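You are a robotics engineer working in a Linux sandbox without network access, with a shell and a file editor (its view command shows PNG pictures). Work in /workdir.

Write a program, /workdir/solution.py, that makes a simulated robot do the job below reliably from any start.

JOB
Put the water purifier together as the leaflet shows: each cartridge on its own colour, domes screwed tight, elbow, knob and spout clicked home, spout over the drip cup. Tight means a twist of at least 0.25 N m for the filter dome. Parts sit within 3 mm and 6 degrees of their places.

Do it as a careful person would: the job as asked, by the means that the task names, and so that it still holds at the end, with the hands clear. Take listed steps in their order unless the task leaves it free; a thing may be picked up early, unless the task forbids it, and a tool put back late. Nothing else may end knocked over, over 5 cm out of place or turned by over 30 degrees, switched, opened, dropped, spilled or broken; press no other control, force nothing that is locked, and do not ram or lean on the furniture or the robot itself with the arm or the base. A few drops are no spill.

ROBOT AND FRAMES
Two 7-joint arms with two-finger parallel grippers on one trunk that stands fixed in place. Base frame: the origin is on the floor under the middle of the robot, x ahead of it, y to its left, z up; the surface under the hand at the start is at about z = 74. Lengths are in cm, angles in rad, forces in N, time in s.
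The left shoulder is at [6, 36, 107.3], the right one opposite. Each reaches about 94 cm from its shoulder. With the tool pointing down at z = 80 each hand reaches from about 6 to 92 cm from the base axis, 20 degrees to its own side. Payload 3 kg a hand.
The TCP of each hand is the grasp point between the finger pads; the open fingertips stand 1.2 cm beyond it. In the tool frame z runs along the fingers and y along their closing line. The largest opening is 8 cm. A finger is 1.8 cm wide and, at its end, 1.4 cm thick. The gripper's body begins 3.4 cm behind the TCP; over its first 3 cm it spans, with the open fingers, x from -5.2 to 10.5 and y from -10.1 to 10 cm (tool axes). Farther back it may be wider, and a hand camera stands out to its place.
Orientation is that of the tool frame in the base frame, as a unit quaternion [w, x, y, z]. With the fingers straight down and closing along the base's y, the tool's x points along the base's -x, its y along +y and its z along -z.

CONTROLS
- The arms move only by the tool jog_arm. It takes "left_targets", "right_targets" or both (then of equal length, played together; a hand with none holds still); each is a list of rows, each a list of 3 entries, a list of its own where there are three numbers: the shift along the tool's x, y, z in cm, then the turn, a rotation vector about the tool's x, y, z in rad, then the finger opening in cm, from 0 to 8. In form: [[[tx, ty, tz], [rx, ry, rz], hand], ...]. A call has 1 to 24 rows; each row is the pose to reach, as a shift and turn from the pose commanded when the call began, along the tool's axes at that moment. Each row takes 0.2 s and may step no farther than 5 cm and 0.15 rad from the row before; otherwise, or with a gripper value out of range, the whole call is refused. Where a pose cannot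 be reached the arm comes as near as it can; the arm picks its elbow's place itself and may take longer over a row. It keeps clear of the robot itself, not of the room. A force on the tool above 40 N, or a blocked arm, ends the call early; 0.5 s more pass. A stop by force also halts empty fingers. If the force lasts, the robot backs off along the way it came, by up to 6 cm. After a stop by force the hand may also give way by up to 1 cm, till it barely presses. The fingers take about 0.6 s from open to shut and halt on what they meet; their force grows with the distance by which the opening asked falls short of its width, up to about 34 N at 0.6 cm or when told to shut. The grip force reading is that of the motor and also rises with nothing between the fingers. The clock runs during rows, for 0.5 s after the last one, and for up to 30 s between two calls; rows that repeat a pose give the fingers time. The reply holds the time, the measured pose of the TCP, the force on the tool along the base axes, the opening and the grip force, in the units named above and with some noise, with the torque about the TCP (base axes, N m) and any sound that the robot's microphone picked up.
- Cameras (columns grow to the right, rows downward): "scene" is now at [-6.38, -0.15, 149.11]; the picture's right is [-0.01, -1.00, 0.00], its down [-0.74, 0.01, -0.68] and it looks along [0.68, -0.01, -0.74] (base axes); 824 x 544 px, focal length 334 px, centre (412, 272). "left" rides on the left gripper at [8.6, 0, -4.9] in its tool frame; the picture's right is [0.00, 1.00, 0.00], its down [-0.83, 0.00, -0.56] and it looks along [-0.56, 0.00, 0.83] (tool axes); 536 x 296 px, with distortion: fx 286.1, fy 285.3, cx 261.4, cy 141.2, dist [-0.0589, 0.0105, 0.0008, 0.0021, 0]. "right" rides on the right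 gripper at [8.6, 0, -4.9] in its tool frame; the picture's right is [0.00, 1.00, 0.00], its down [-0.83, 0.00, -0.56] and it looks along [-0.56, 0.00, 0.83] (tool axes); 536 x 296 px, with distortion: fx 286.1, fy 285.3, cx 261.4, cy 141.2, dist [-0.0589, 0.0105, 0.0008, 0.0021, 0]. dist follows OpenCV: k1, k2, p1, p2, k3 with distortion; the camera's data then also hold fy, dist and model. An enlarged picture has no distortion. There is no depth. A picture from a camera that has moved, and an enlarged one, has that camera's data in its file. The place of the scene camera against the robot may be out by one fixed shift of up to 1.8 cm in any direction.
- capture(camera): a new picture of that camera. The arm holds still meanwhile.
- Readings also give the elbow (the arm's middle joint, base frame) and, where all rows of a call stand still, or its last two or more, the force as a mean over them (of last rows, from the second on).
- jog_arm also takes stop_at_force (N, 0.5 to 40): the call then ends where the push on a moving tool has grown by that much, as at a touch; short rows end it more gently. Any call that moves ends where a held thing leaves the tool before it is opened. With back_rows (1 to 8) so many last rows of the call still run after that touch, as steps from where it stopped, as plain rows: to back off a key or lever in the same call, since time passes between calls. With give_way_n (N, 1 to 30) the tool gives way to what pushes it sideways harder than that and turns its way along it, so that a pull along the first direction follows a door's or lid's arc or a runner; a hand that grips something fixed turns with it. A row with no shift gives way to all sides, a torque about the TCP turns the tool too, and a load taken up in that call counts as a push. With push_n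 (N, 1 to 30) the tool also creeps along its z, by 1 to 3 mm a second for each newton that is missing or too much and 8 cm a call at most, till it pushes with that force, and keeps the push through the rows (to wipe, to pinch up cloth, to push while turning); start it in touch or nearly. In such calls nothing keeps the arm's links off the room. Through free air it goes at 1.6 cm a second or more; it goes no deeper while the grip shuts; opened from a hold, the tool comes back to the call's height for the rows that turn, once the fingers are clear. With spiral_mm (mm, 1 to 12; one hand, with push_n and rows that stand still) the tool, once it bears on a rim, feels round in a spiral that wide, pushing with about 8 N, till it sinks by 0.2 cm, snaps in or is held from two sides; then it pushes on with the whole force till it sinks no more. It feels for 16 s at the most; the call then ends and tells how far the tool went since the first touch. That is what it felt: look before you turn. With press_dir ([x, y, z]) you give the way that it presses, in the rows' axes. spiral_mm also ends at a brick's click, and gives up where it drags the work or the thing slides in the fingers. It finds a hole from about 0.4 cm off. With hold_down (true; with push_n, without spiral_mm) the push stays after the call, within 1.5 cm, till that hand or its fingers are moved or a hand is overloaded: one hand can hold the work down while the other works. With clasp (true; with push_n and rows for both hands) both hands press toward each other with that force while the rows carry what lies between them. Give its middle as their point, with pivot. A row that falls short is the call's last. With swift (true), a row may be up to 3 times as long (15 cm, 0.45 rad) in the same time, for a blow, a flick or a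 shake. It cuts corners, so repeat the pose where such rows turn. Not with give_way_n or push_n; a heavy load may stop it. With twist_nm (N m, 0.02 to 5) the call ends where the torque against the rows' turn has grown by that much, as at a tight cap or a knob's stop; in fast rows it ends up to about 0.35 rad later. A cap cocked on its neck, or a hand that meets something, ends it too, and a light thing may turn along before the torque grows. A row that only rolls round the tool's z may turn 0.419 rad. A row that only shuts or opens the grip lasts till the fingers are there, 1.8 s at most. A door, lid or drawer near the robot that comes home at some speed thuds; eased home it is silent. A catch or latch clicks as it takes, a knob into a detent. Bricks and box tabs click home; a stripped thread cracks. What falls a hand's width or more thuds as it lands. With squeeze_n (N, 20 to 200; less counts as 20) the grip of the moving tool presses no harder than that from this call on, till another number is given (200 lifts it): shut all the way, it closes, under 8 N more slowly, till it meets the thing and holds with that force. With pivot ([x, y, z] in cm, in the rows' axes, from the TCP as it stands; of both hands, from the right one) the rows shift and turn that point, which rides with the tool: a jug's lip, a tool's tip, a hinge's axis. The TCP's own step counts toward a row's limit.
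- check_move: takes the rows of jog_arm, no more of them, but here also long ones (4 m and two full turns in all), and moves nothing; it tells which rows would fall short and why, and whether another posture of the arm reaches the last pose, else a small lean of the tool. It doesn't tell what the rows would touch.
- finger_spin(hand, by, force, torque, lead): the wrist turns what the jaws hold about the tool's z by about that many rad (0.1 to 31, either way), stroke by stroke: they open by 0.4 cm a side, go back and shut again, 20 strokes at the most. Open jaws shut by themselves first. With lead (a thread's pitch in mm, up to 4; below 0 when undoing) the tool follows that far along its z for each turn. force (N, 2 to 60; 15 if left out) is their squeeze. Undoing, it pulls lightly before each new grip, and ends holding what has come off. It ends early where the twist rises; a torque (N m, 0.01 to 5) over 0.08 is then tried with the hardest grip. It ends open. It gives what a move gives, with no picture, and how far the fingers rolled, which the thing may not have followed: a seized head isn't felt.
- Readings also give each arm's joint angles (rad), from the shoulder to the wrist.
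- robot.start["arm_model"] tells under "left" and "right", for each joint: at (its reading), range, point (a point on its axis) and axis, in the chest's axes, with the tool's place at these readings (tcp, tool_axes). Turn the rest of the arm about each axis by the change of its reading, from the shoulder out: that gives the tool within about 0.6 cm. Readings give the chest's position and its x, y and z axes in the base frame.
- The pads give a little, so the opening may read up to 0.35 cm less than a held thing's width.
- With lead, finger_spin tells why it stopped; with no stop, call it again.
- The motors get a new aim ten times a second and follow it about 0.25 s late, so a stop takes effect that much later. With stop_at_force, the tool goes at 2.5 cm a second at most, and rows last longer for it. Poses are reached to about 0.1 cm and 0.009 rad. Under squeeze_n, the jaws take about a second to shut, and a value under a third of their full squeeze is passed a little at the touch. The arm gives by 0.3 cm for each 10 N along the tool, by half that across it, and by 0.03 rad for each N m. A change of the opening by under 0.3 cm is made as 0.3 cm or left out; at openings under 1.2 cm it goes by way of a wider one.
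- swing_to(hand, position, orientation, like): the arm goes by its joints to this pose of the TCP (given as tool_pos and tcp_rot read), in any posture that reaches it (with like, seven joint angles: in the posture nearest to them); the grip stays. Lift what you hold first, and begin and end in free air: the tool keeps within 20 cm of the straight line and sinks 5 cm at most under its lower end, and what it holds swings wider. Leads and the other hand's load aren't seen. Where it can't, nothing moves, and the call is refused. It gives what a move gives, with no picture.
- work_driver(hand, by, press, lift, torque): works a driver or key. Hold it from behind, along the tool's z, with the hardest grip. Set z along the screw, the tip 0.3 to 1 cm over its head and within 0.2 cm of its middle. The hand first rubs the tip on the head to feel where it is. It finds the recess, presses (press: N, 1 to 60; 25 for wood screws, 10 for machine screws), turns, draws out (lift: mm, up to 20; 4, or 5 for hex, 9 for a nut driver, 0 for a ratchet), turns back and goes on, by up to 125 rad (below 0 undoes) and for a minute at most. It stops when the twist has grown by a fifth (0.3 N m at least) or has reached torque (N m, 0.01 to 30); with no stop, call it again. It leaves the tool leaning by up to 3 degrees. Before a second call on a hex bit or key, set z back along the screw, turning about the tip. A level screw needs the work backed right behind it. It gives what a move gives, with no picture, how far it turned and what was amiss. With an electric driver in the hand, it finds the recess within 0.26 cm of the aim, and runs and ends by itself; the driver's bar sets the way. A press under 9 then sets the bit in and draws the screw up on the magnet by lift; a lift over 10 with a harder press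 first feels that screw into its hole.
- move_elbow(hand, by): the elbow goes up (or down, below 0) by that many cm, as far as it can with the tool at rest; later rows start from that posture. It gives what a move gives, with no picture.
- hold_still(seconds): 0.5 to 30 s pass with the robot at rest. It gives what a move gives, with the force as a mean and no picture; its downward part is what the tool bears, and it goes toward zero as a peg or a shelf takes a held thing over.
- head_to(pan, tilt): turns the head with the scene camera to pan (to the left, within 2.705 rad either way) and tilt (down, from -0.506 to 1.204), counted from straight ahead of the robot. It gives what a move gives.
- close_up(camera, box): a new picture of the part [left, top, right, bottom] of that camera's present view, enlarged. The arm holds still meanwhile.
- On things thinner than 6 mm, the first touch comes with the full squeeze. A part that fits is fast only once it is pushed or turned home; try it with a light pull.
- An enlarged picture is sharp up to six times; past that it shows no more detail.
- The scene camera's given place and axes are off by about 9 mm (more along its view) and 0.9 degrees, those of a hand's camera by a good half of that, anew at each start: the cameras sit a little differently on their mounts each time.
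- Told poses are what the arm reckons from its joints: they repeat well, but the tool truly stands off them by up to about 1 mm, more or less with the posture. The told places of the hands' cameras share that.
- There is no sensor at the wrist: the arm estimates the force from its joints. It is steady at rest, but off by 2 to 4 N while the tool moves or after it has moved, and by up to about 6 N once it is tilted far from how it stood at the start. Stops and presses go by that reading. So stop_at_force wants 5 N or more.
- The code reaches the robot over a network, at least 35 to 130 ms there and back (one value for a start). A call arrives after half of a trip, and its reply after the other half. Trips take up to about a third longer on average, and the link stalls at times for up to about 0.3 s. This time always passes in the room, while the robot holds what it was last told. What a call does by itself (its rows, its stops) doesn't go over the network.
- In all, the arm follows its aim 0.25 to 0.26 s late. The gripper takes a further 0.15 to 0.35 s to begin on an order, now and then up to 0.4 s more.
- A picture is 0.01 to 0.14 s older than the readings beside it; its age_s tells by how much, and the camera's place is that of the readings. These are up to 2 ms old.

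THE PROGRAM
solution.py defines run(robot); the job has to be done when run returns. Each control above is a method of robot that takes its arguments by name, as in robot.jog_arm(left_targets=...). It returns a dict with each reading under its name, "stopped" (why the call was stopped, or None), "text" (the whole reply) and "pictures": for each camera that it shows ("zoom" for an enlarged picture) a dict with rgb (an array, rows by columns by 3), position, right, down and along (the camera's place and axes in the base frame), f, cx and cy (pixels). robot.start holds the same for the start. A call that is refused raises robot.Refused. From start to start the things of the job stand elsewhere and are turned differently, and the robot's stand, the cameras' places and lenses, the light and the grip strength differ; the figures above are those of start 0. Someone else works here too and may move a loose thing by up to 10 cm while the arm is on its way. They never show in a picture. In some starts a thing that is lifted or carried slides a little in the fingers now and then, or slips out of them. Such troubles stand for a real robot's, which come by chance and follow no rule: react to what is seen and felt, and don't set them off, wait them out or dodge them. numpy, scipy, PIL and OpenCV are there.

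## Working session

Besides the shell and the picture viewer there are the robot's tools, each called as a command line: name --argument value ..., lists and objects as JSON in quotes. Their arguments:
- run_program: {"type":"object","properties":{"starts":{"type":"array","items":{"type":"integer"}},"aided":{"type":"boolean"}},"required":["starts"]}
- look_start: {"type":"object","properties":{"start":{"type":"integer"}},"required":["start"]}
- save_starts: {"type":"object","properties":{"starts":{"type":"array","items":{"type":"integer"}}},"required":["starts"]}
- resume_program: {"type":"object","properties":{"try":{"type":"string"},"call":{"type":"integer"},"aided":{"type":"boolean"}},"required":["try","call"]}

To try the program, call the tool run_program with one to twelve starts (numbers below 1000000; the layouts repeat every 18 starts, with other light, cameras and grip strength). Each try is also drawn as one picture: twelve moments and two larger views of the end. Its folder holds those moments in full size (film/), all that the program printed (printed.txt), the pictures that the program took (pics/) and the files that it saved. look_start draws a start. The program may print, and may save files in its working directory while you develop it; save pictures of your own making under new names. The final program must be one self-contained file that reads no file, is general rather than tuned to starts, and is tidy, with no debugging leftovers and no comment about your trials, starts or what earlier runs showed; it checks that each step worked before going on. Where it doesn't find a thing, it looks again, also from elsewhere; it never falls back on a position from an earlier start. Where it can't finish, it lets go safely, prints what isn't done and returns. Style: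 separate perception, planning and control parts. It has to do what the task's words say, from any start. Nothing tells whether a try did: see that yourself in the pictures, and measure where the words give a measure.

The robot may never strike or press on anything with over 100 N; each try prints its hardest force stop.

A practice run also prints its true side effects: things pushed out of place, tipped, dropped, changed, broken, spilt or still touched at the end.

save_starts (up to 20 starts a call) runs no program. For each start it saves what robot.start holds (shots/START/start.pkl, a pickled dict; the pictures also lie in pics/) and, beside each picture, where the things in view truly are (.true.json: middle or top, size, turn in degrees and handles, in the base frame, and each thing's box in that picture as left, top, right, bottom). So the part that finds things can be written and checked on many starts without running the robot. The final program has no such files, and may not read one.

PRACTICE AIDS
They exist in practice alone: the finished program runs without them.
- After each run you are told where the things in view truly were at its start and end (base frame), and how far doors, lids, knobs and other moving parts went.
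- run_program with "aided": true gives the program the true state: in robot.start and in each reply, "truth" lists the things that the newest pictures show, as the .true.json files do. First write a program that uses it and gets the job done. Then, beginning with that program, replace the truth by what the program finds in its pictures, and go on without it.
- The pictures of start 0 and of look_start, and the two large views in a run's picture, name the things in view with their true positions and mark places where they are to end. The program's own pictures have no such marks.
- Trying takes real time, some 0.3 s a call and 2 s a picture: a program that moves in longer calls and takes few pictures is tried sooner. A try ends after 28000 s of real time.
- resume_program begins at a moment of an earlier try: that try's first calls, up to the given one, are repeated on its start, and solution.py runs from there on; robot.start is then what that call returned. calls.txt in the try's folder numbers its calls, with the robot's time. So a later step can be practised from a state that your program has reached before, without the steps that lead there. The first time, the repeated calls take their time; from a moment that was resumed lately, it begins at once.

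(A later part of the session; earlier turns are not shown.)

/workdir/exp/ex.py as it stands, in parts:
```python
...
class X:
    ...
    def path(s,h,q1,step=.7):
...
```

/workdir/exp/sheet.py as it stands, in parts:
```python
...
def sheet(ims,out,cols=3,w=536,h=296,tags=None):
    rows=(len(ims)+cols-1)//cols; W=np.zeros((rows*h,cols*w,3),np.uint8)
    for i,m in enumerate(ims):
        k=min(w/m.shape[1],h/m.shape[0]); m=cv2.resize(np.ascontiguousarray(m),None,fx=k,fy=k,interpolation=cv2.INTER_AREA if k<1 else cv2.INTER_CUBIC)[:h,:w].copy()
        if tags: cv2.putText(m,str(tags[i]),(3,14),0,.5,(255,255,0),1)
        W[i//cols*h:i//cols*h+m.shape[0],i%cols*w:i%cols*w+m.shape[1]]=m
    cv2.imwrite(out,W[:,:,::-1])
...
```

```bash
cd /workdir && cat exp/ex.py exp/kin.py exp/dev.py exp/sheet.py exp/meas.py exp/top.py
```

```text
import sys,os,time,pickle
from kin import *
np.set_printoptions(precision=3,suppress=True,linewidth=150)
CAM=pose(np.array([[0,1,0],[-0.8265,0,-0.563],[-0.563,0,0.8265]]).T,[8.6,0,-4.9])
def look(P,az,el,dist,roll=0):
    "tool pose whose camera sees P from azimuth az (deg, 0 = camera on robot side looking +x), elevation el"
    az,el=np.radians([az,el]); a=np.array([np.cos(az)*np.cos(el),np.sin(az)*np.cos(el),-np.sin(el)])
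    r=np.array([-np.sin(az),np.cos(az),0]); d=np.cross(a,r)
    C=pose(np.array([r,d,a]).T@rv([0,0,np.radians(roll)]),np.array(P)-dist*a)
    return C@np.linalg.inv(CAM)
class X:
    def __init__(s,robot):
        s.robot=robot; s.r=robot.start; s.pics=[]
        m=s.r.get('arm_model') or pickle.load(open('/workdir/shots/0/start.pkl','rb'))['arm_model']
        s.A={h:Arm(m[h],np.array([0,0,107.3])) for h in('left','right')}
        s.cmd={h:tcp(s.r,h) for h in s.A}; s.w={h:min(8,s.r[h+'_width']) for h in s.A}; s.truth={}
    def q(s,h): return np.array(s.r[h+'_joint angles'])
    def T(s,h): return tcp(s.r,h)
    def solve(s,h,T):
        rng=np.random.default_rng(0); best=None
        for k in range(12):
            q0=np.array([0,0,0,2.2,0,1,0.])+(rng.normal(size=7)*[.4,.3,.4,.2,.8,.4,1.2] if k else 0)
            q=s.A[h].ik(T,np.clip(q0,*s.A[h].lim.T))
            if q is not None:
                c=np.sum((q-[0,0,0,2.2,0,1,0])**2*[2,1,2,.5,.5,.3,.2])
                if best is None or c<best[0]: best=(c,q)
        return None if best is None else best[1]
    def swing(s,h,T):
        q=s.solve(h,T)
        if q is None: print('no ik'); return None
        try: s.r=s.robot.swing_to(hand=h,position=[float(x) for x in T[:3,3]],orientation=R2quat(T[:3,:3]),like=[float(x) for x in q])
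        except s.robot.Refused as e: print('refused',e); return None
        s.cmd[h]=T
        if s.r['stopped']: print('STOP',s.r['stopped']); s.cmd[h]=s.T(h)
        return s.r
    def jog(s,h,T=None,w=None,step=4,hold=0,say=False,**kw):
        if T is None: T=s.cmd[h]
        if w is not None: s.w[h]=w
        D=np.linalg.inv(s.cmd[h])@T; v=Rot.from_matrix(D[:3,:3]).as_rotvec()
        n=min(24-hold,int(max(np.linalg.norm(D[:3,3])/step,np.linalg.norm(v)/.14))+1)
        rows=[[list(D[:3,3]*min(1,(i+1)/n)),list(v*min(1,(i+1)/n)),s.w[h]] for i in range(n+hold)]
        c=s.r['clock']; s.r=s.robot.jog_arm(**{h+'_targets':rows},**kw)
        s.cmd[h]=s.T(h) if s.r['stopped'] or 'push_n' in kw else T
        if say or s.r['stopped']: s.say(h,s.r['clock']-c)
        return s.r
    def rel(s,h,d,**kw): return s.jog(h,pose(None,d)@s.cmd[h],**kw)
    def say(s,h,dt=0):
        r=s.r; print('  ',h,'dt %.1f'%dt,r[h+'_tool_pos'],'F',r[h+'_ft_force'],'M',r[h+'_moment'],'w',r[h+'_width'],r[h+'_gripper_force'],'|',r['text'].split('head pan, tilt')[-1].split('\n',1)[1:] )
    def shot(s,h,P=None,span=None,tag=''):
        if P is None: r=s.robot.capture(camera=h); p=r['pictures'][h]
        else:
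            if h=='scene': c=s.scene; C=pose(np.array([c['right'],c['down'],c['along']]).T,c['position']); f,cx,cy,asp=c['f'],c['cx'],c['cy'],824/544
            else: C=s.T(h)@CAM; f,cx,cy,asp=286,261,141,536/296
            x=np.linalg.inv(C)@np.r_[P,1]; u,v=x[:2]/x[2]*f+[cx,cy]; b=span/2/x[2]*f
            W,H=(824,544) if h=='scene' else (536,296); r=s.robot.close_up(camera=h,box=[max(0,int(u-b*asp)),max(0,int(v-b)),min(W,int(u+b*asp)),min(H,int(v+b))]); p=r['pictures']['zoom']
        if h=='scene' and P is None: s.scene=p
        p.update(cam=h,tag=tag,tool={k:s.T(k) for k in s.A},q={k:s.q(k) for k in s.A},width={k:s.r[k+'_width'] for k in s.A},truth=r.get('truth')); s.pics.append(p); return p
    def save(s): pickle.dump(s.pics,open('pics.pkl','wb'))
    def near(s,h,Ts):
        "the pose of the list with the nearest posture"
        best=None; rng=np.random.default_rng(0)
        for T in Ts:
            for k in range(4):
                q=s.A[h].ik(T,np.clip(s.q(h)+(k>0)*rng.normal(size=7)*[.3,.3,.3,.2,.8,.4,2],*s.A[h].lim.T),40)
                if q is None: continue
                c=np.sum((q-s.q(h))**2*[2,2,2,1,.5,.5,.1])+np.sum(np.maximum(0,.3-np.minimum(q-s.A[h].lim[:,0],s.A[h].lim[:,1]-q)))*10
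                if best is None or c<best[0]: best=(c,q,T)
        return best[1:]
    def path(s,h,q1,step=.7):
        q0=s.q(h); n=int(np.abs(q1-q0).max()/step)+1; c=s.r['clock']
        for i in range(n):
            q=q0+(q1-q0)*(i+1)/n; T=s.A[h].fk(q)
            try: s.r=s.robot.swing_to(hand=h,position=[float(x) for x in T[:3,3]],orientation=R2quat(T[:3,:3]),like=[float(x) for x in q])
            except s.robot.Refused as e: print('refused',i,n,e); continue
            s.cmd[h]=T
            if s.r['stopped']: print('STOP',s.r['stopped']); s.cmd[h]=s.T(h); return
        print('   path',n,'dt %.1f'%(s.r['clock']-c),'dq',np.abs(s.q(h)-q1).max().round(3),s.q(h))
    def go(s,h,Ts):
        q,T=s.near(h,Ts); s.path(h,q); s.jog(h,T); return T
import numpy as np
from scipy.spatial.transform import Rotation as Rot
def unit(v):
    v=np.asarray(v,float); return v/np.linalg.norm(v,axis=-1,keepdims=True)
def pose(R=None,p=None):
    T=np.eye(4)
    if R is not None: T[:3,:3]=R
    if p is not None: T[:3,3]=p
    return T
def rv(v): return Rot.from_rotvec(v).as_matrix()
def quat2R(q): return Rot.from_quat([q[1],q[2],q[3],q[0]]).as_matrix()
def R2quat(R):
    x,y,z,w=Rot.from_matrix(R).as_quat(); return [float(w),float(x),float(y),float(z)]
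def skew(a): return np.array([[0,-a[2],a[1]],[a[2],0,-a[0]],[-a[1],a[0],0.]])
class Arm:
    def __init__(s,m,chest):
        s.at=np.array(m['at']); s.lim=np.array(m['range']); s.pt=np.array(m['point'])+chest; s.ax=unit(m['axis'])
        s.T0=pose(Rot.from_matrix(np.array(m['tool_axes']).T).as_matrix(),np.array(m['tcp'])+chest)
    def links(s,q):
        T=np.eye(4); out=[]
        for i in range(7):
            R=rv(s.ax[i]*(q[i]-s.at[i])); T=T@pose(R,s.pt[i]-R@s.pt[i]); out.append(T)
        return out
    def fk(s,q): return s.links(q)[-1]@s.T0
    def jac(s,q):
        L=s.links(q); T=L[-1]@s.T0; J=np.zeros((6,7))
        for i in range(7):
            a=L[i][:3,:3]@s.ax[i]; p=L[i][:3,:3]@s.pt[i]+L[i][:3,3]
            J[:3,i]=np.cross(a,T[:3,3]-p)/100; J[3:,i]=a
        return T,J
    def ik(s,T,q,n=100):
        q=np.array(q,float)
        for _ in range(n):
            F,J=s.jac(q); e=np.r_[(T[:3,3]-F[:3,3])/100,Rot.from_matrix(T[:3,:3]@F[:3,:3].T).as_rotvec()]
            if np.linalg.norm(e)<1e-5: return q
            d=J.T@np.linalg.solve(J@J.T+1e-4*np.eye(6),e); d*=min(1,0.2/np.abs(d).max())
            q=np.clip(q+d,s.lim[:,0]+.02,s.lim[:,1]-.02)
        return None
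def tcp(r,h): return pose(quat2R(r[h+'_tcp_rot']),r[h+'_tool_pos'])
def down(yaw=0,lean=(0,0,0)): return rv(lean)@rv([0,0,yaw])@np.diag([-1.,1,-1])
"""loads src/*.py into one namespace"""
import glob,pickle,os,sys,time
for _f in sorted(glob.glob('/workdir/src/*.py')):
    exec(compile(open(_f).read(),_f,'exec'),globals())
np.set_printoptions(precision=3,suppress=True,linewidth=170)
sys.path.insert(0,'/workdir/exp')
from sheet import sheet
def rundir(n): return sorted(glob.glob(f'/workdir/runs/{int(n):03d}_*'))[-1]
def pics_of(n): return pickle.load(open(rundir(n)+'/pics.pkl','rb'))
import sys,pickle,glob,cv2,numpy as np
def sheet(ims,out,cols=3,w=536,h=296,tags=None):
    rows=(len(ims)+cols-1)//cols; W=np.zeros((rows*h,cols*w,3),np.uint8)
    for i,m in enumerate(ims):
        k=min(w/m.shape[1],h/m.shape[0]); m=cv2.resize(np.ascontiguousarray(m),None,fx=k,fy=k,interpolation=cv2.INTER_AREA if k<1 else cv2.INTER_CUBIC)[:h,:w].copy()
        if tags: cv2.putText(m,str(tags[i]),(3,14),0,.5,(255,255,0),1)
        W[i//cols*h:i//cols*h+m.shape[0],i%cols*w:i%cols*w+m.shape[1]]=m
    cv2.imwrite(out,W[:,:,::-1])
if __name__=='__main__':
    d=sorted(glob.glob(f'/workdir/runs/{sys.argv[1]}*'))[-1]; P=pickle.load(open(d+'/pics.pkl','rb'))
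    idx=eval(sys.argv[2]) if len(sys.argv)>2 else range(len(P)); idx=[i for i in idx if i<len(P)]
    sheet([P[i]['rgb'] for i in idx],'/workdir/pics/s.png',tags=[f"{i} {P[i]['tag']}" for i in idx],cols=int(sys.argv[3]) if len(sys.argv)>3 else 3); print(len(P))
"""measuring tools: bundle fit of dimensions"""
from dev import *
from scipy.optimize import least_squares
from scipy.ndimage import map_coordinates
def told(p): return pose(p['position'],Rotation.from_matrix(np.column_stack([p['right'],p['down'],p['along']])).as_matrix())
OFF=[-0.5]
def proj(p,C,P):
    x=apply(inverse(C),P); return x[:,:2]/x[:,2:]*p['f']+[p['cx']+OFF[0],p['cy']+OFF[0]]
def six(v): return pose(v[:3],turn(v[3:]))
def img(p):
    if 'im' not in p: p['im']=cv2.GaussianBlur(p['rgb'].astype(np.float32)/float(np.mean(p['rgb'])+20),(0,0),.8)
    return p['im']
def search(p,uv,n,L):
    t=np.arange(-L-1,L+1.01,.5); tg=n[:,::-1]*[1,-1]; prof=0
    for k in(-2,-1,0,1,2):
        g=(uv[:,None]+t[None,:,None]*n[:,None]+k*tg[:,None]).astype(np.float32)
        prof=prof+cv2.remap(img(p),g[...,0],g[...,1],cv2.INTER_LINEAR,borderMode=cv2.BORDER_REPLICATE)/5
    g=norm(prof[:,2:]-prof[:,:-2]); t=t[1:-1]
    pk=(g[:,1:-1]>=g[:,2:])&(g[:,1:-1]>g[:,:-2]); sc=np.where(pk,np.sqrt(g[:,1:-1])*np.exp(-.5*(t[1:-1]/(L*.7))**2),0)
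    j=sc.argmax(1)+1; i=np.arange(len(j)); a,b,c=g[i,j-1],g[i,j],g[i,j+1]
    return t[j]+.5*np.clip(.5*(a-c)/(a-2*b+c-1e-9),-1,1),np.where(sc.max(1)>0,b,0)
def edges(sh,T,p,C):
    eye=apply(inverse(T),C[:3,3]); P,tg=sh.outline(eye); W=apply(T,P); uv=proj(p,C,W); d=unit(proj(p,C,apply(T,P+.01*tg))-uv)
    h,w=p['rgb'].shape[:2]; ok=(uv>4).all(1)&(uv<[w-4,h-4]).all(1)&~sh.hides(P,eye)
    return P,uv,d[:,::-1]*[1,-1],ok
def overlay(p,items,C,k=2,flip=False):
    m=cv2.resize(p['rgb'],None,fx=k,fy=k,interpolation=cv2.INTER_CUBIC)
    m=np.clip(m.astype(float)*170/np.percentile(m,97),0,255).astype(np.uint8)
    for sh,T in items:
        P,uv,n,ok=edges(sh,T,p,C)
        for u in uv[ok]: cv2.circle(m,tuple(np.round(((u+.5)*k-.5)*4).astype(int)),4,(0,255,0),-1,cv2.LINE_AA,2)
    return m
def bundle(build,x0,pics,Ls,sig=None,verbose=True):
    """build(x)->(list of (shape,T), fix function cam->4x4); fits x. point counts must not depend on x"""
    x=np.array(x0,float); sig=np.ones(len(x))*1. if sig is None else np.array(sig,float)
    def allpts(x):
        items,fix=build(x); out=[]
        for p in pics:
            C=told(p)@fix(p)
            for sh,T in items(p):
                P,_=sh.outline(apply(inverse(T),C[:3,3])); out.append(proj(p,C,apply(T,P)))
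        return out
    for L in Ls:
        items,fix=build(x); obs=[]
        for p in pics:
            C=told(p)@fix(p)
            for sh,T in items(p):
                P,uv,n,ok=edges(sh,T,p,C); s=p['f']/norm(T[:3,3]-C[:3,3])
                if ok.sum()==0: obs.append((ok,uv[ok],n[ok],np.zeros(0),s)); continue
                t,g=search(p,uv[ok],n[ok],max(2,int(L*s))); obs.append((ok,uv[ok]+t[:,None]*n[ok],n[ok],ramp(g,.025,.12),s))
        def res(x):
            return np.concatenate([np.sum((u[ok]-q)*n,1)/s if len(u)==len(ok) else np.zeros(ok.sum()) for u,(ok,q,n,w,s) in zip(allpts(x),obs)])
        w0=np.concatenate([o[3] for o in obs]); r=res(x); J=np.array([(res(x+1e-4*e)-r)/1e-4 for e in np.eye(len(x))]).T
        J[np.abs(J)>500]=0; d=np.zeros(len(x))
        for k in range(8):
            e=r+J@d; w=w0/(1+(e/max(L*(.6 if k<3 else .25),.012))**2)**2/.03**2
            H=J.T@(J*w[:,None])+np.diag(1/sig**2); d=-np.linalg.solve(H,J.T@(w*r)+(x-x0)/sig**2)
        x=x+d
    if verbose: print('n',len(r),'med|e|',np.median(np.abs(e[w0>.5])))
    return x,np.sqrt(np.diag(np.linalg.inv(H)))
Shape.round_count=staticmethod(lambda r:48); Shape.limb_count=staticmethod(lambda l:8)
from meas import *
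def topview(p,C,k=3,xs=(0,130),ys=(-85,85),z=74):
    X,Y=np.meshgrid(np.arange(xs[1],xs[0],-1/k),np.arange(ys[1],ys[0],-1/k),indexing='ij')
    uv=proj(p,C,np.stack([X,Y,0*X+z],-1).reshape(-1,3)).reshape(*X.shape,2).astype(np.float32)
    return cv2.remap(p['rgb'],uv[...,0],uv[...,1],cv2.INTER_LINEAR)
if __name__=='__main__':
  o=[]
  for n in range(18):
    s=pickle.load(open(f'/workdir/shots/{n}/start.pkl','rb')); p=s['pictures']['scene']; m=topview(p,told(p),2.5)
    for y in(-50,0,50): m[:,int((85-y)*2.5)]=(0,255,255)
    m[int((130-50)*2.5)]=(0,255,255); o.append(m)
  sheet(o,'/workdir/pics/s.png',6,425,325,tags=list(range(18)))
```

```bash
cd /workdir && cat exp/m3.py exp/m5.py survey.py; ls runs/013_start18 runs/013_start18/pics | head -60; cat runs/013_start*/printed.txt | head -30
```

```text
from meas import *
DZ=2.8
def base(d):
    s=Shape('b')
    for k in(-1,0,1):
        F=pose((k*10,d['ny'],DZ)); s.circle(d['ro'],0.02,F).circle(d['ri'],0.02,F).lathe([(2.27,0),(2.27,d['nz']-.2),(d['nr'],d['nz']),(0,d['nz'])],frame=F,soft=(0,1))
        s.lathe([(.55,d['nz']),(.55,3),(d['pr'],d['pz']),(0,d['pz'])],frame=F,soft=(0,1))
    s.lathe([(d['br'],0),(d['br'],d['bz']),(d['bi'],d['bz']),(.62,d['bz']-.3),(.62,0)],frame=pose((d['bx'],d['by'],DZ)),soft=(3,4))
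    s.lathe([(d['br'],0),(d['br'],d['bz']),(d['bi'],d['bz']),(.62,d['bz']-.3),(.62,0)],frame=pose((d['ux'],d['by'],DZ)),soft=(0,3,4))
    s.lathe([(d['dr'],0),(d['dr'],d['dz']),(.4,d['dz']),(.4,1.3),(d['tr'],d['tz']),(0,d['tz'])],frame=pose((d['sx'],d['by'],DZ)),soft=(2,3))
    s.lathe([(d['cr'],0),(d['cr'],d['cz']),(d['ci'],d['cz']),(2.8,0)],frame=pose((d['cx'],d['by'],DZ)),soft=(0,3))
    return s
BD=dict(ny=4.5,ro=3.7,ri=3.1,nr=2.1,nz=1.8,pr=.3,pz=3.4,bx=-11.5,by=-5.3,br=1.2,bi=.85,bz=1.4,sx=-4.5,dr=1.3,dz=.4,tr=.25,tz=1.5,cx=4,cr=3.2,ci=3.0,cz=.5,ux=11.5)
def seed(sh,T,pics):
    "coarse camera fix by shifting in each picture"
    rows=[];rhs=[]
    for p in pics:
        C=told(p); Pm,uv,n,ok=edges(sh,T,p,C); g=img(p); gx,gy=cv2.Sobel(g,cv2.CV_32F,1,0),cv2.Sobel(g,cv2.CV_32F,0,1)
        best=(0,)
        for du in range(-26,27,2):
            for dv in range(-26,27,2):
                u=np.clip(np.round(uv[ok]+[du,dv]).astype(int),0,[g.shape[1]-1,g.shape[0]-1])
                s=np.minimum(norm(gx[u[:,1],u[:,0]]*n[ok,:1]+gy[u[:,1],u[:,0]]*n[ok,1:]),.8).sum()
                if s>best[0]: best=(s,du,dv)
        W=T[None,:3,3]+[0,0,3]; rows.append(np.array([(proj(p,C@six(e*1e-4),W)-proj(p,C,W))[0]/1e-4 for e in np.eye(6)]).T); rhs+=best[1:]
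    A=np.vstack(rows+[np.diag([3,3,3,200,200,200])]); return np.linalg.lstsq(A,np.r_[rhs,np.zeros(6)],rcond=None)[0]
if __name__=='__main__':
  P=pics_of(7); P5=pics_of(5); out={}
  for key,pics,b in (((7,'right'),[p for p in P if p['tag']=='cal' and p['cam']=='right'],[59.7,-3.1,-75]),((7,'left'),[p for p in P if p['tag']=='cal' and p['cam']=='left'],[59.7,-3.1,-75]),((5,'right'),P5[11:43],[67,-18.6,-94.2])):
    T0=pose((b[0],b[1],74))@spin(np.radians(b[2])); f0=seed(base(BD),T0,pics[::1 if key[0]==7 else 8])
    sh=base(BD)
    def build(x): return (lambda p:[(sh,pose(x[:3])@T0@spin(x[3]))]),(lambda p:six(x[4:10]))
    x,sd=bundle(build,np.r_[0,0,0,0,f0],pics,[.4,.3,.25,.15,.1,.06],[.3,.3,.3,.02,.5,.5,.5,.02,.02,.02]); print(key,len(pics),x)
    out[key]=six(x[4:10]); T1=pose(x[:3])@T0@spin(x[3])
    if key[0]==7:
      for p in pics:
        y,_=bundle(lambda y:((lambda p:[(sh,nudged(T1,y))]),(lambda p:out[key])),np.zeros(6),[p],[.1,.06],verbose=False); print('   ',y[:3],np.degrees(y[3:]))
    names=list(BD)
    y,_=bundle(lambda y:((lambda p,s=base(dict(zip(names,y[6:]))):[(s,nudged(T1,y[:6]))]),(lambda p:out[key])),np.r_[np.zeros(6),list(BD.values())],pics,[.1,.06,.05],[1]*6+[.001]+[.1]*(len(BD)-1)); print({k:round(v,3) for k,v in zip(names,y[6:].tolist())})
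  pickle.dump(out,open('fix.pkl','wb'))
from m3 import *
FX=pickle.load(open('fix.pkl','rb')); P7=pics_of(7); P5=pics_of(5)
for p in P7: p['key']=(7,p['cam'])
for p in P5: p['key']=(5,p['cam'])
FX[(5,'left')]=np.eye(4)
def fix(p): return FX[p['key']]
def score(sh,T,pics):
    s=0
    for p in pics:
        if 'gx' not in p: g=cv2.GaussianBlur(img(p),(0,0),1.5); p['gx'],p['gy']=cv2.Sobel(g,cv2.CV_32F,1,0),cv2.Sobel(g,cv2.CV_32F,0,1)
        Pm,uv,n,ok=edges(sh,T,p,told(p)@fix(p)); u=np.round(uv[ok]).astype(int)
        s+=np.minimum(norm(p['gx'][u[:,1],u[:,0]]*n[ok,:1]+p['gy'][u[:,1],u[:,0]]*n[ok,1:]),.5).sum()
    return s
def coarse(sh,T,pics,n=500,sx=.3,sa=.15,tilt=0):
    rng=np.random.default_rng(0); best=score(sh,T,pics)
    for k in range(n):
        f=rng.choice([1,.4,.15]); T2=nudged(T,rng.normal(size=6)*[sx,sx,tilt,tilt,tilt,sa]*f); s=score(sh,T2,pics)
        if s>best: best,T=s,T2
    return T
def stopper(d): return Shape('s').lathe([(0,-d['pl']),(d['pt'],-d['pl']),(d['pr'],-d['pc']),(d['pr'],0),(d['r'],0),(d['r'],d['h']),(d['nr'],d['h']),(d['nr'],d['nc']),(d['nt'],d['nh']),(0,d['nh'])])
def cart(d): return Shape('s').lathe([(d['hr'],0),(d['r'],0),(d['r'],d['h']-.1),(d['rt'],d['h']),(d['ch'],d['h']),(d['hr'],d['h']-d['cd']),(d['hr'],0)],soft=(0,2,6))
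def dome(d): return Shape('s').lathe([(d['ir'],d['ch']),(d['ir'],0),(d['cr'],0),(d['cr'],d['ch']),(d['ir'],d['ch'])],soft=(4,)).lathe([(d['tr'],d['ch']),(d['tr'],d['kz'])],soft=(0,1),opaque=False).lathe([(0,d['kz']),(d['kr'],d['kz']),(d['kr'],d['kc']),(d['kt'],d['h']),(0,d['h'])])
def cup(d): return Shape('s').lathe([(0,0),(d['br'],0),(d['r'],d['c']),(d['r'],d['h']),(d['ir'],d['h']),(d['ir'],d['f']),(0,d['f'])])
def grid(d): return Shape('s').lathe([(0,0),(2.3,0),(2.3,d['a']),(d['r'],d['a']),(d['r'],d['b']),(d['kr'],d['b']),(d['kr'],d['h']-.15),(d['kt'],d['h']),(0,d['h'])],soft=(1,2,5,6))
def knob(d): return Shape('s').lathe([(0,0),(d['r'],0),(d['r'],d['c']),(d['t'],d['h']),(0,d['h'])])
def ring(d):
    a=np.radians(np.arange(9)*45+d['a']); return Shape('s').lathe([(d['R']+d['r']*np.cos(t),.25+d['r']*np.sin(t)) for t in a],soft=(8,))
def elbow(d):
    return Shape('s').lathe([(0,-d['pl']),(d['pt'],-d['pl']),(d['pr'],-d['pc']),(d['pr'],0),(d['r'],0),(d['r'],d['c']),(d['t'],d['h']),(0,d['h'])],soft=(2,)).lathe([(d['or'],.5),(d['or'],d['ol']),(d['wr'],d['ol']),(d['wr'],d['wl']),(0,d['wl'])],frame=frame_along(EX,(0,0,d['oz'])),soft=(0,))
def spath(d):
    pts=[(0,0,d['hh'])]; a=np.radians([0,30,60,90])
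    pts+=[(d['R1']*(1-np.cos(t)),0,d['H']-d['R1']+d['R1']*np.sin(t)) for t in a]
    pts+=[(d['L']-d['R2']+d['R2']*np.sin(t),0,d['H']-d['R2']+d['R2']*np.cos(t)) for t in a[[0,3]].tolist()[:1]+[np.pi/4,np.pi/2]]
    return np.array(pts+[(d['L'],0,d['E'])])
def spout(d):
    s=Shape('s').lathe([(0,-d['pl']),(.38,-d['pl']),(d['pr'],-.9),(d['pr'],0),(d['fr'],0),(d['fr'],d['fh']),(d['hr'],d['fh']),(d['hr'],d['hh']-.2),(d['ht'],d['hh']),(0,d['hh'])],soft=(2,3,6))
    p=spath(d)
    for i,(a,b) in enumerate(zip(p,p[1:])): s.lathe([(d['tr'],0),(d['tr'],norm(b-a))],frame=frame_along(b-a,a),soft=(0,1) if i<len(p)-2 else (0,))
    return s
def lie(x,y,z,yaw,tilt,off=0,roll=0): return pose((x,y,z))@spin(np.radians(yaw))@spin(np.radians(tilt),EY)@spin(np.radians(roll))@pose((0,0,-off))
def go(name,fn,D,sets,fixed=(),Ls=(.25,.15,.1,.06,.05),co=dict()):
    names=list(D); Ts=[coarse(fn(D),T,pics,**co) for T,pics,dof in sets]; allp=[]
    for i,(T,pics,dof) in enumerate(sets): allp+=[dict(p,set=i) for p in pics]
    n=len(sets)*6
    def build(x):
        s=fn(dict(zip(names,x[n:]))); return (lambda p:[(s,nudged(Ts[p['set']],x[p['set']*6:p['set']*6+6]))]),fix
    sig=np.concatenate([np.maximum(np.array(dof,float),1e-4) for _,_,dof in sets]+[[1e-4 if k in fixed else .1 for k in names]])
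    x,sd=bundle(build,np.r_[np.zeros(n),list(D.values())],allp,Ls,sig,verbose=False)
    print(name,{k:round(v,2) for k,v in zip(names,x[n:].tolist())})
    it,_=build(x)
    for i in range(len(sets)): T=it(dict(set=i))[0][1]; print('     at',T[:3,3],'z',T[:3,2],'x',T[:3,0])
    return [overlay(p,it(p),told(p)@fix(p)) for p in allp]
UP=[.3,.3,.02,0,0,0]; FREE=[.3,.3,.3,.1,.1,.1]
if __name__=='__main__':
    o=[]
    o+=go('stopper',stopper,dict(pl=1.1,pt=.36,pr=.57,pc=.8,r=1.5,h=.4,nr=.68,nc=1.45,nt=.55,nh=1.6),[(lie(43.1,-4.1,75.1,0,0),P5[43:45],UP),(lie(38.8,-19,75.2,-170,127,.25),P7[18:22],FREE)],co=dict(tilt=0.0,sa=.4))[1:4]
    o+=go('dome',dome,dict(ir=2.35,ch=1.8,cr=2.75,tr=2.6,kz=10,kr=2.75,kc=12.,kt=2.4,h=12.4),[(lie(63.7,-24.1,74,0,0),P7[22:24],UP),(lie(73,-25.9,76.7,-81,91,6.2),P7[24:25],[.3,.3,.03,.01,.01,.1]),(lie(65.2,-43.5,76.7,152,91,6.2),P5[49:51],[.3,.3,.03,.01,.01,.1])])[1:4]
    o+=go('cup',cup,dict(br=2.55,r=2.7,c=.15,h=1.8,ir=2.4,f=.3),[(lie(61.2,-53.1,74,0,0),P5[51:53],UP)])[1:]
    o+=go('grid',grid,dict(a=.5,r=2.7,b=.8,kr=.6,kt=.48,h=2.2),[(lie(38.5,-50.4,74,0,0),P5[53:55],UP)])[1:]
    o+=go('knob',knob,dict(r=1.45,c=1.7,t=1.2,h=2.),[(lie(43.6,-30.3,74,0,0),P5[47:49],UP)],co=dict(sx=2,n=2000))[1:]
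    o+=go('ring',ring,dict(a=0.,R=2.55,r=.25),[(lie(50.8,-11.4,75.5,0,0),P5[45:47],UP)],fixed=('a',))[1:]
    o+=go('cart',cart,dict(hr=.6,r=1.8,h=8.5,rt=1.72,ch=.82,cd=.25),[(lie(45.7,18.8,74,0,0),P7[41:45],UP)])[1:2]
    o+=go('elbow',elbow,{'pl':1.2,'pt':.38,'pr':.57,'pc':.9,'r':1.05,'c':3.,'t':.8,'h':3.3,'or':.78,'ol':2.45,'wr':.7,'wl':2.8,'oz':2.2},[(pose((32.8,14.2,75.05))@spin(np.radians(-34))@spin(np.pi/2,EY)@spin(-np.pi/2)@pose((-.87,0,-1.05)),P7[45:48],FREE)],co=dict(sa=.3))[:1]
    sheet(o,'/workdir/pics/s.png',3,660,365)
import json,pickle,numpy as np
for s in range(18):
    d=pickle.load(open(f'shots/{s}/start.pkl','rb'))
    print('=== ',s,'L',d['left_tool_pos'],'R',d['right_tool_pos'],d['head pan, tilt'])
    seen={}
    for c in ['scene','left','right']:
        for t in json.load(open(f'shots/{s}/pics/000_{c}.true.json'))['things']:
            seen[(t['name'],tuple(t['centre']))]=t
    for k in sorted(seen):
        t=seen[k]; print('  ',t['name'],t['centre'],t['size'],t['yaw'],t['tilt'],t['foot_top_z'],{a:b for a,b in t.items() if a not in('name','centre','size','yaw','tilt','foot_top_z','box')} or '')
runs/013_start18:
calls.txt
film
film.png
pics
pics.pkl
printed.txt
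solution.py

runs/013_start18/pics:
000_left.json
000_left.png
000_right.json
000_right.png
000_scene.json
000_scene.png
003_scene.json
003_scene.png
004_zoom.json
004_zoom.png
005_zoom.json
005_zoom.png
006_zoom.json
006_zoom.png
007_zoom.json
007_zoom.png
008_zoom.json
008_zoom.png
009_zoom.json
009_zoom.png
010_zoom.json
010_zoom.png
011_zoom.json
011_zoom.png
012_zoom.json
012_zoom.png
013_zoom.json
013_zoom.png
014_zoom.json
014_zoom.png
t 724 move 3.0 3.1 pics 6.7 [3 3]
t 737 move 3.3 3.6 pics 7.0 [3 3]
t 738 move 3.1 3.2 pics 8.8 [4 3]
t 724 move 2.9 3.2 pics 8.6 [4 3]
t 723 move 2.9 3.7 pics 8.4 [4 3]
t 738 move 2.7 4.0 pics 6.9 [3 3]
t 724 move 2.9 2.9 pics 6.6 [3 3]
t 748 move 2.5 3.5 pics 7.9 [4 3]
t 737 move 2.4 3.1 pics 7.4 [4 3]
```

```bash
cd /workdir && cat > exp/v1.py <<'E'
import pickle,glob,sys
sys.path.insert(0,'/workdir/exp')
from sheet import sheet
ims=[];tags=[]
for n in range(18,27):
    P=pickle.load(open(f'/workdir/runs/013_start{n}/pics.pkl','rb')); ims.append(P[0]['rgb']); tags.append(n)
sheet(ims,'/workdir/pics/s.png',3,660,436,tags)
P=pickle.load(open(f'/workdir/runs/013_start20/pics.pkl','rb'))
sheet([p['rgb'] for p in P[1:]],'/workdir/pics/s2.png',4,500,330,list(range(1,20)))
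print({k:(v if k not in('rgb','truth') else '...') for k,v in P[3].items()}, P[3]['rgb'].shape)
print(P[3]['truth'])
E
python3 exp/v1.py
```

```text
{'position': array([ -6.71,  -2.33, 149.03]), 'right': array([-0.2338, -0.9723,  0.    ]), 'down': array([-0.7206,  0.1732, -0.6714]), 'along': array([ 0.6528, -0.1569, -0.7411]), 'f': 2026.0, 'cx': 279.7, 'cy': 618.9, 'age_s': 0.029, 'rgb': '...', 'cam': 'scene', 'tag': 'tile', 'truth': '...', 'q': {'left': array([ 0.599, -0.442,  0.103,  2.138,  0.045,  1.443,  0.688]), 'right': array([-5.40e-02, -4.42e-01,  3.00e-03,  2.14e+00,  2.00e-03,  1.44e+00,
       -5.20e-02])}, 'tool': {'left': array([[ -1.  ,   0.  ,   0.  ,  37.33],
       [  0.  ,   1.  ,   0.  ,   8.01],
       [  0.  ,   0.  ,  -1.  , 121.96],
       [  0.  ,   0.  ,   0.  ,   1.  ]]), 'right': array([[-9.999920e-01,  0.000000e+00,  3.999984e-03,  4.793000e+01],
       [ 0.000000e+00,  1.000000e+00,  0.000000e+00, -3.811000e+01],
       [-3.999984e-03,  0.000000e+00, -9.999920e-01,  1.220400e+02],
       [ 0.000000e+00,  0.000000e+00,  0.000000e+00,  1.000000e+00]])}, 'width': {'left': 8.0, 'right': 8.0}} (544, 824, 3)
[{'name': 'purifier base', 'centre': [67.0, -18.6, 77.1], 'size': [30.0, 19.0, 6.2], 'yaw': -94.0, 'tilt': 0, 'foot_top_z': [74.0, 80.2]}, {'name': 'sealing ring', 'centre': [51.6, -3.9, 75.7], 'size': [5.6, 5.5, 0.5], 'yaw': -97.0, 'tilt': 0, 'foot_top_z': [75.5, 76.0]}, {'name': 'sediment cartridge', 'centre': [53.0, 14.5, 78.2], 'size': [3.8, 3.6, 8.5], 'yaw': -60.0, 'tilt': 0, 'foot_top_z': [74.0, 82.5]}, {'name': 'cartridge stopper', 'centre': [43.1, -4.1, 75.3], 'size': [3.0, 3.0, 2.7], 'yaw': 176.0, 'tilt': 0, 'foot_top_z': [74.0, 76.7]}, {'name': 'sealing ring', 'centre': [50.8, -11.4, 75.7], 'size': [5.6, 5.5, 0.5], 'yaw': -97.0, 'tilt':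 0, 'foot_top_z': [75.5, 76.0]}, {'name': 'carbon cartridge', 'centre': [55.4, 6.6, 78.2], 'size': [3.8, 3.6, 8.5], 'yaw': -165.0, 'tilt': 0, 'foot_top_z': [74.0, 82.5]}, {'name': 'cartridge stopper', 'centre': [40.9, -41.4, 75.3], 'size': [3.0, 3.0, 2.7], 'yaw': -132.0, 'tilt': 0, 'foot_top_z': [74.0, 76.7]}, {'name': 'sealing ring', 'centre': [49.9, -18.8, 75.7], 'size': [5.6, 5.5, 0.5], 'yaw': -97.0, 'tilt': 0, 'foot_top_z': [75.5, 76.0]}, {'name': 'mineral cartridge', 'centre': [67.2, 14.5, 78.2], 'size': [3.8, 3.6, 8.5], 'yaw': -165.0, 'tilt': 0, 'foot_top_z': [74.0, 82.5]}, {'name': 'cartridge stopper', 'centre': [54.2, -25.7, 75.3], 'size': [3.0, 3.0, 2.7], 'yaw': -98.0, 'tilt': 0, 'foot_top_z': [74.0, 76.7]}, {'name': 'drip cup', 'centre': [61.2, -53.1, 74.9], 'size': [5.4, 5.4, 1.8], 'yaw': 4.0, 'tilt': 0, 'foot_top_z': [74.0, 75.8]}, {'name': 'drip grid', 'centre': [38.5, -50.4, 75.1], 'size': [5.4, 5.4, 2.2], 'yaw': -1.0, 'tilt': 0, 'foot_top_z': [74.0, 76.1]}, {'name': 'filter dome', 'centre': [47.2, -52.4, 76.7], 'size': [5.6, 5.5, 12.4], 'yaw': -125.0, 'tilt': 91, 'foot_top_z': [73.9, 79.5]}, {'name': 'filter dome', 'centre': [65.2, -43.5, 76.7], 'size': [5.6, 5.5, 12.4], 'yaw': -118.0, 'tilt': 91, 'foot_top_z': [73.9, 79.5]}, {'name': 'filter dome', 'centre': [78.6, -44.4, 76.7], 'size': [5.6, 5.5, 12.4], 'yaw': -165.0, 'tilt': 91, 'foot_top_z': [73.9, 79.5]}, {'name': 'hose elbow', 'centre': [43.4, 6.3, 75.0], 'size': [3.8, 2.1, 4.5], 'yaw': -107.0, 'tilt': 90, 'foot_top_z': [73.7, 76.2]}]
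```

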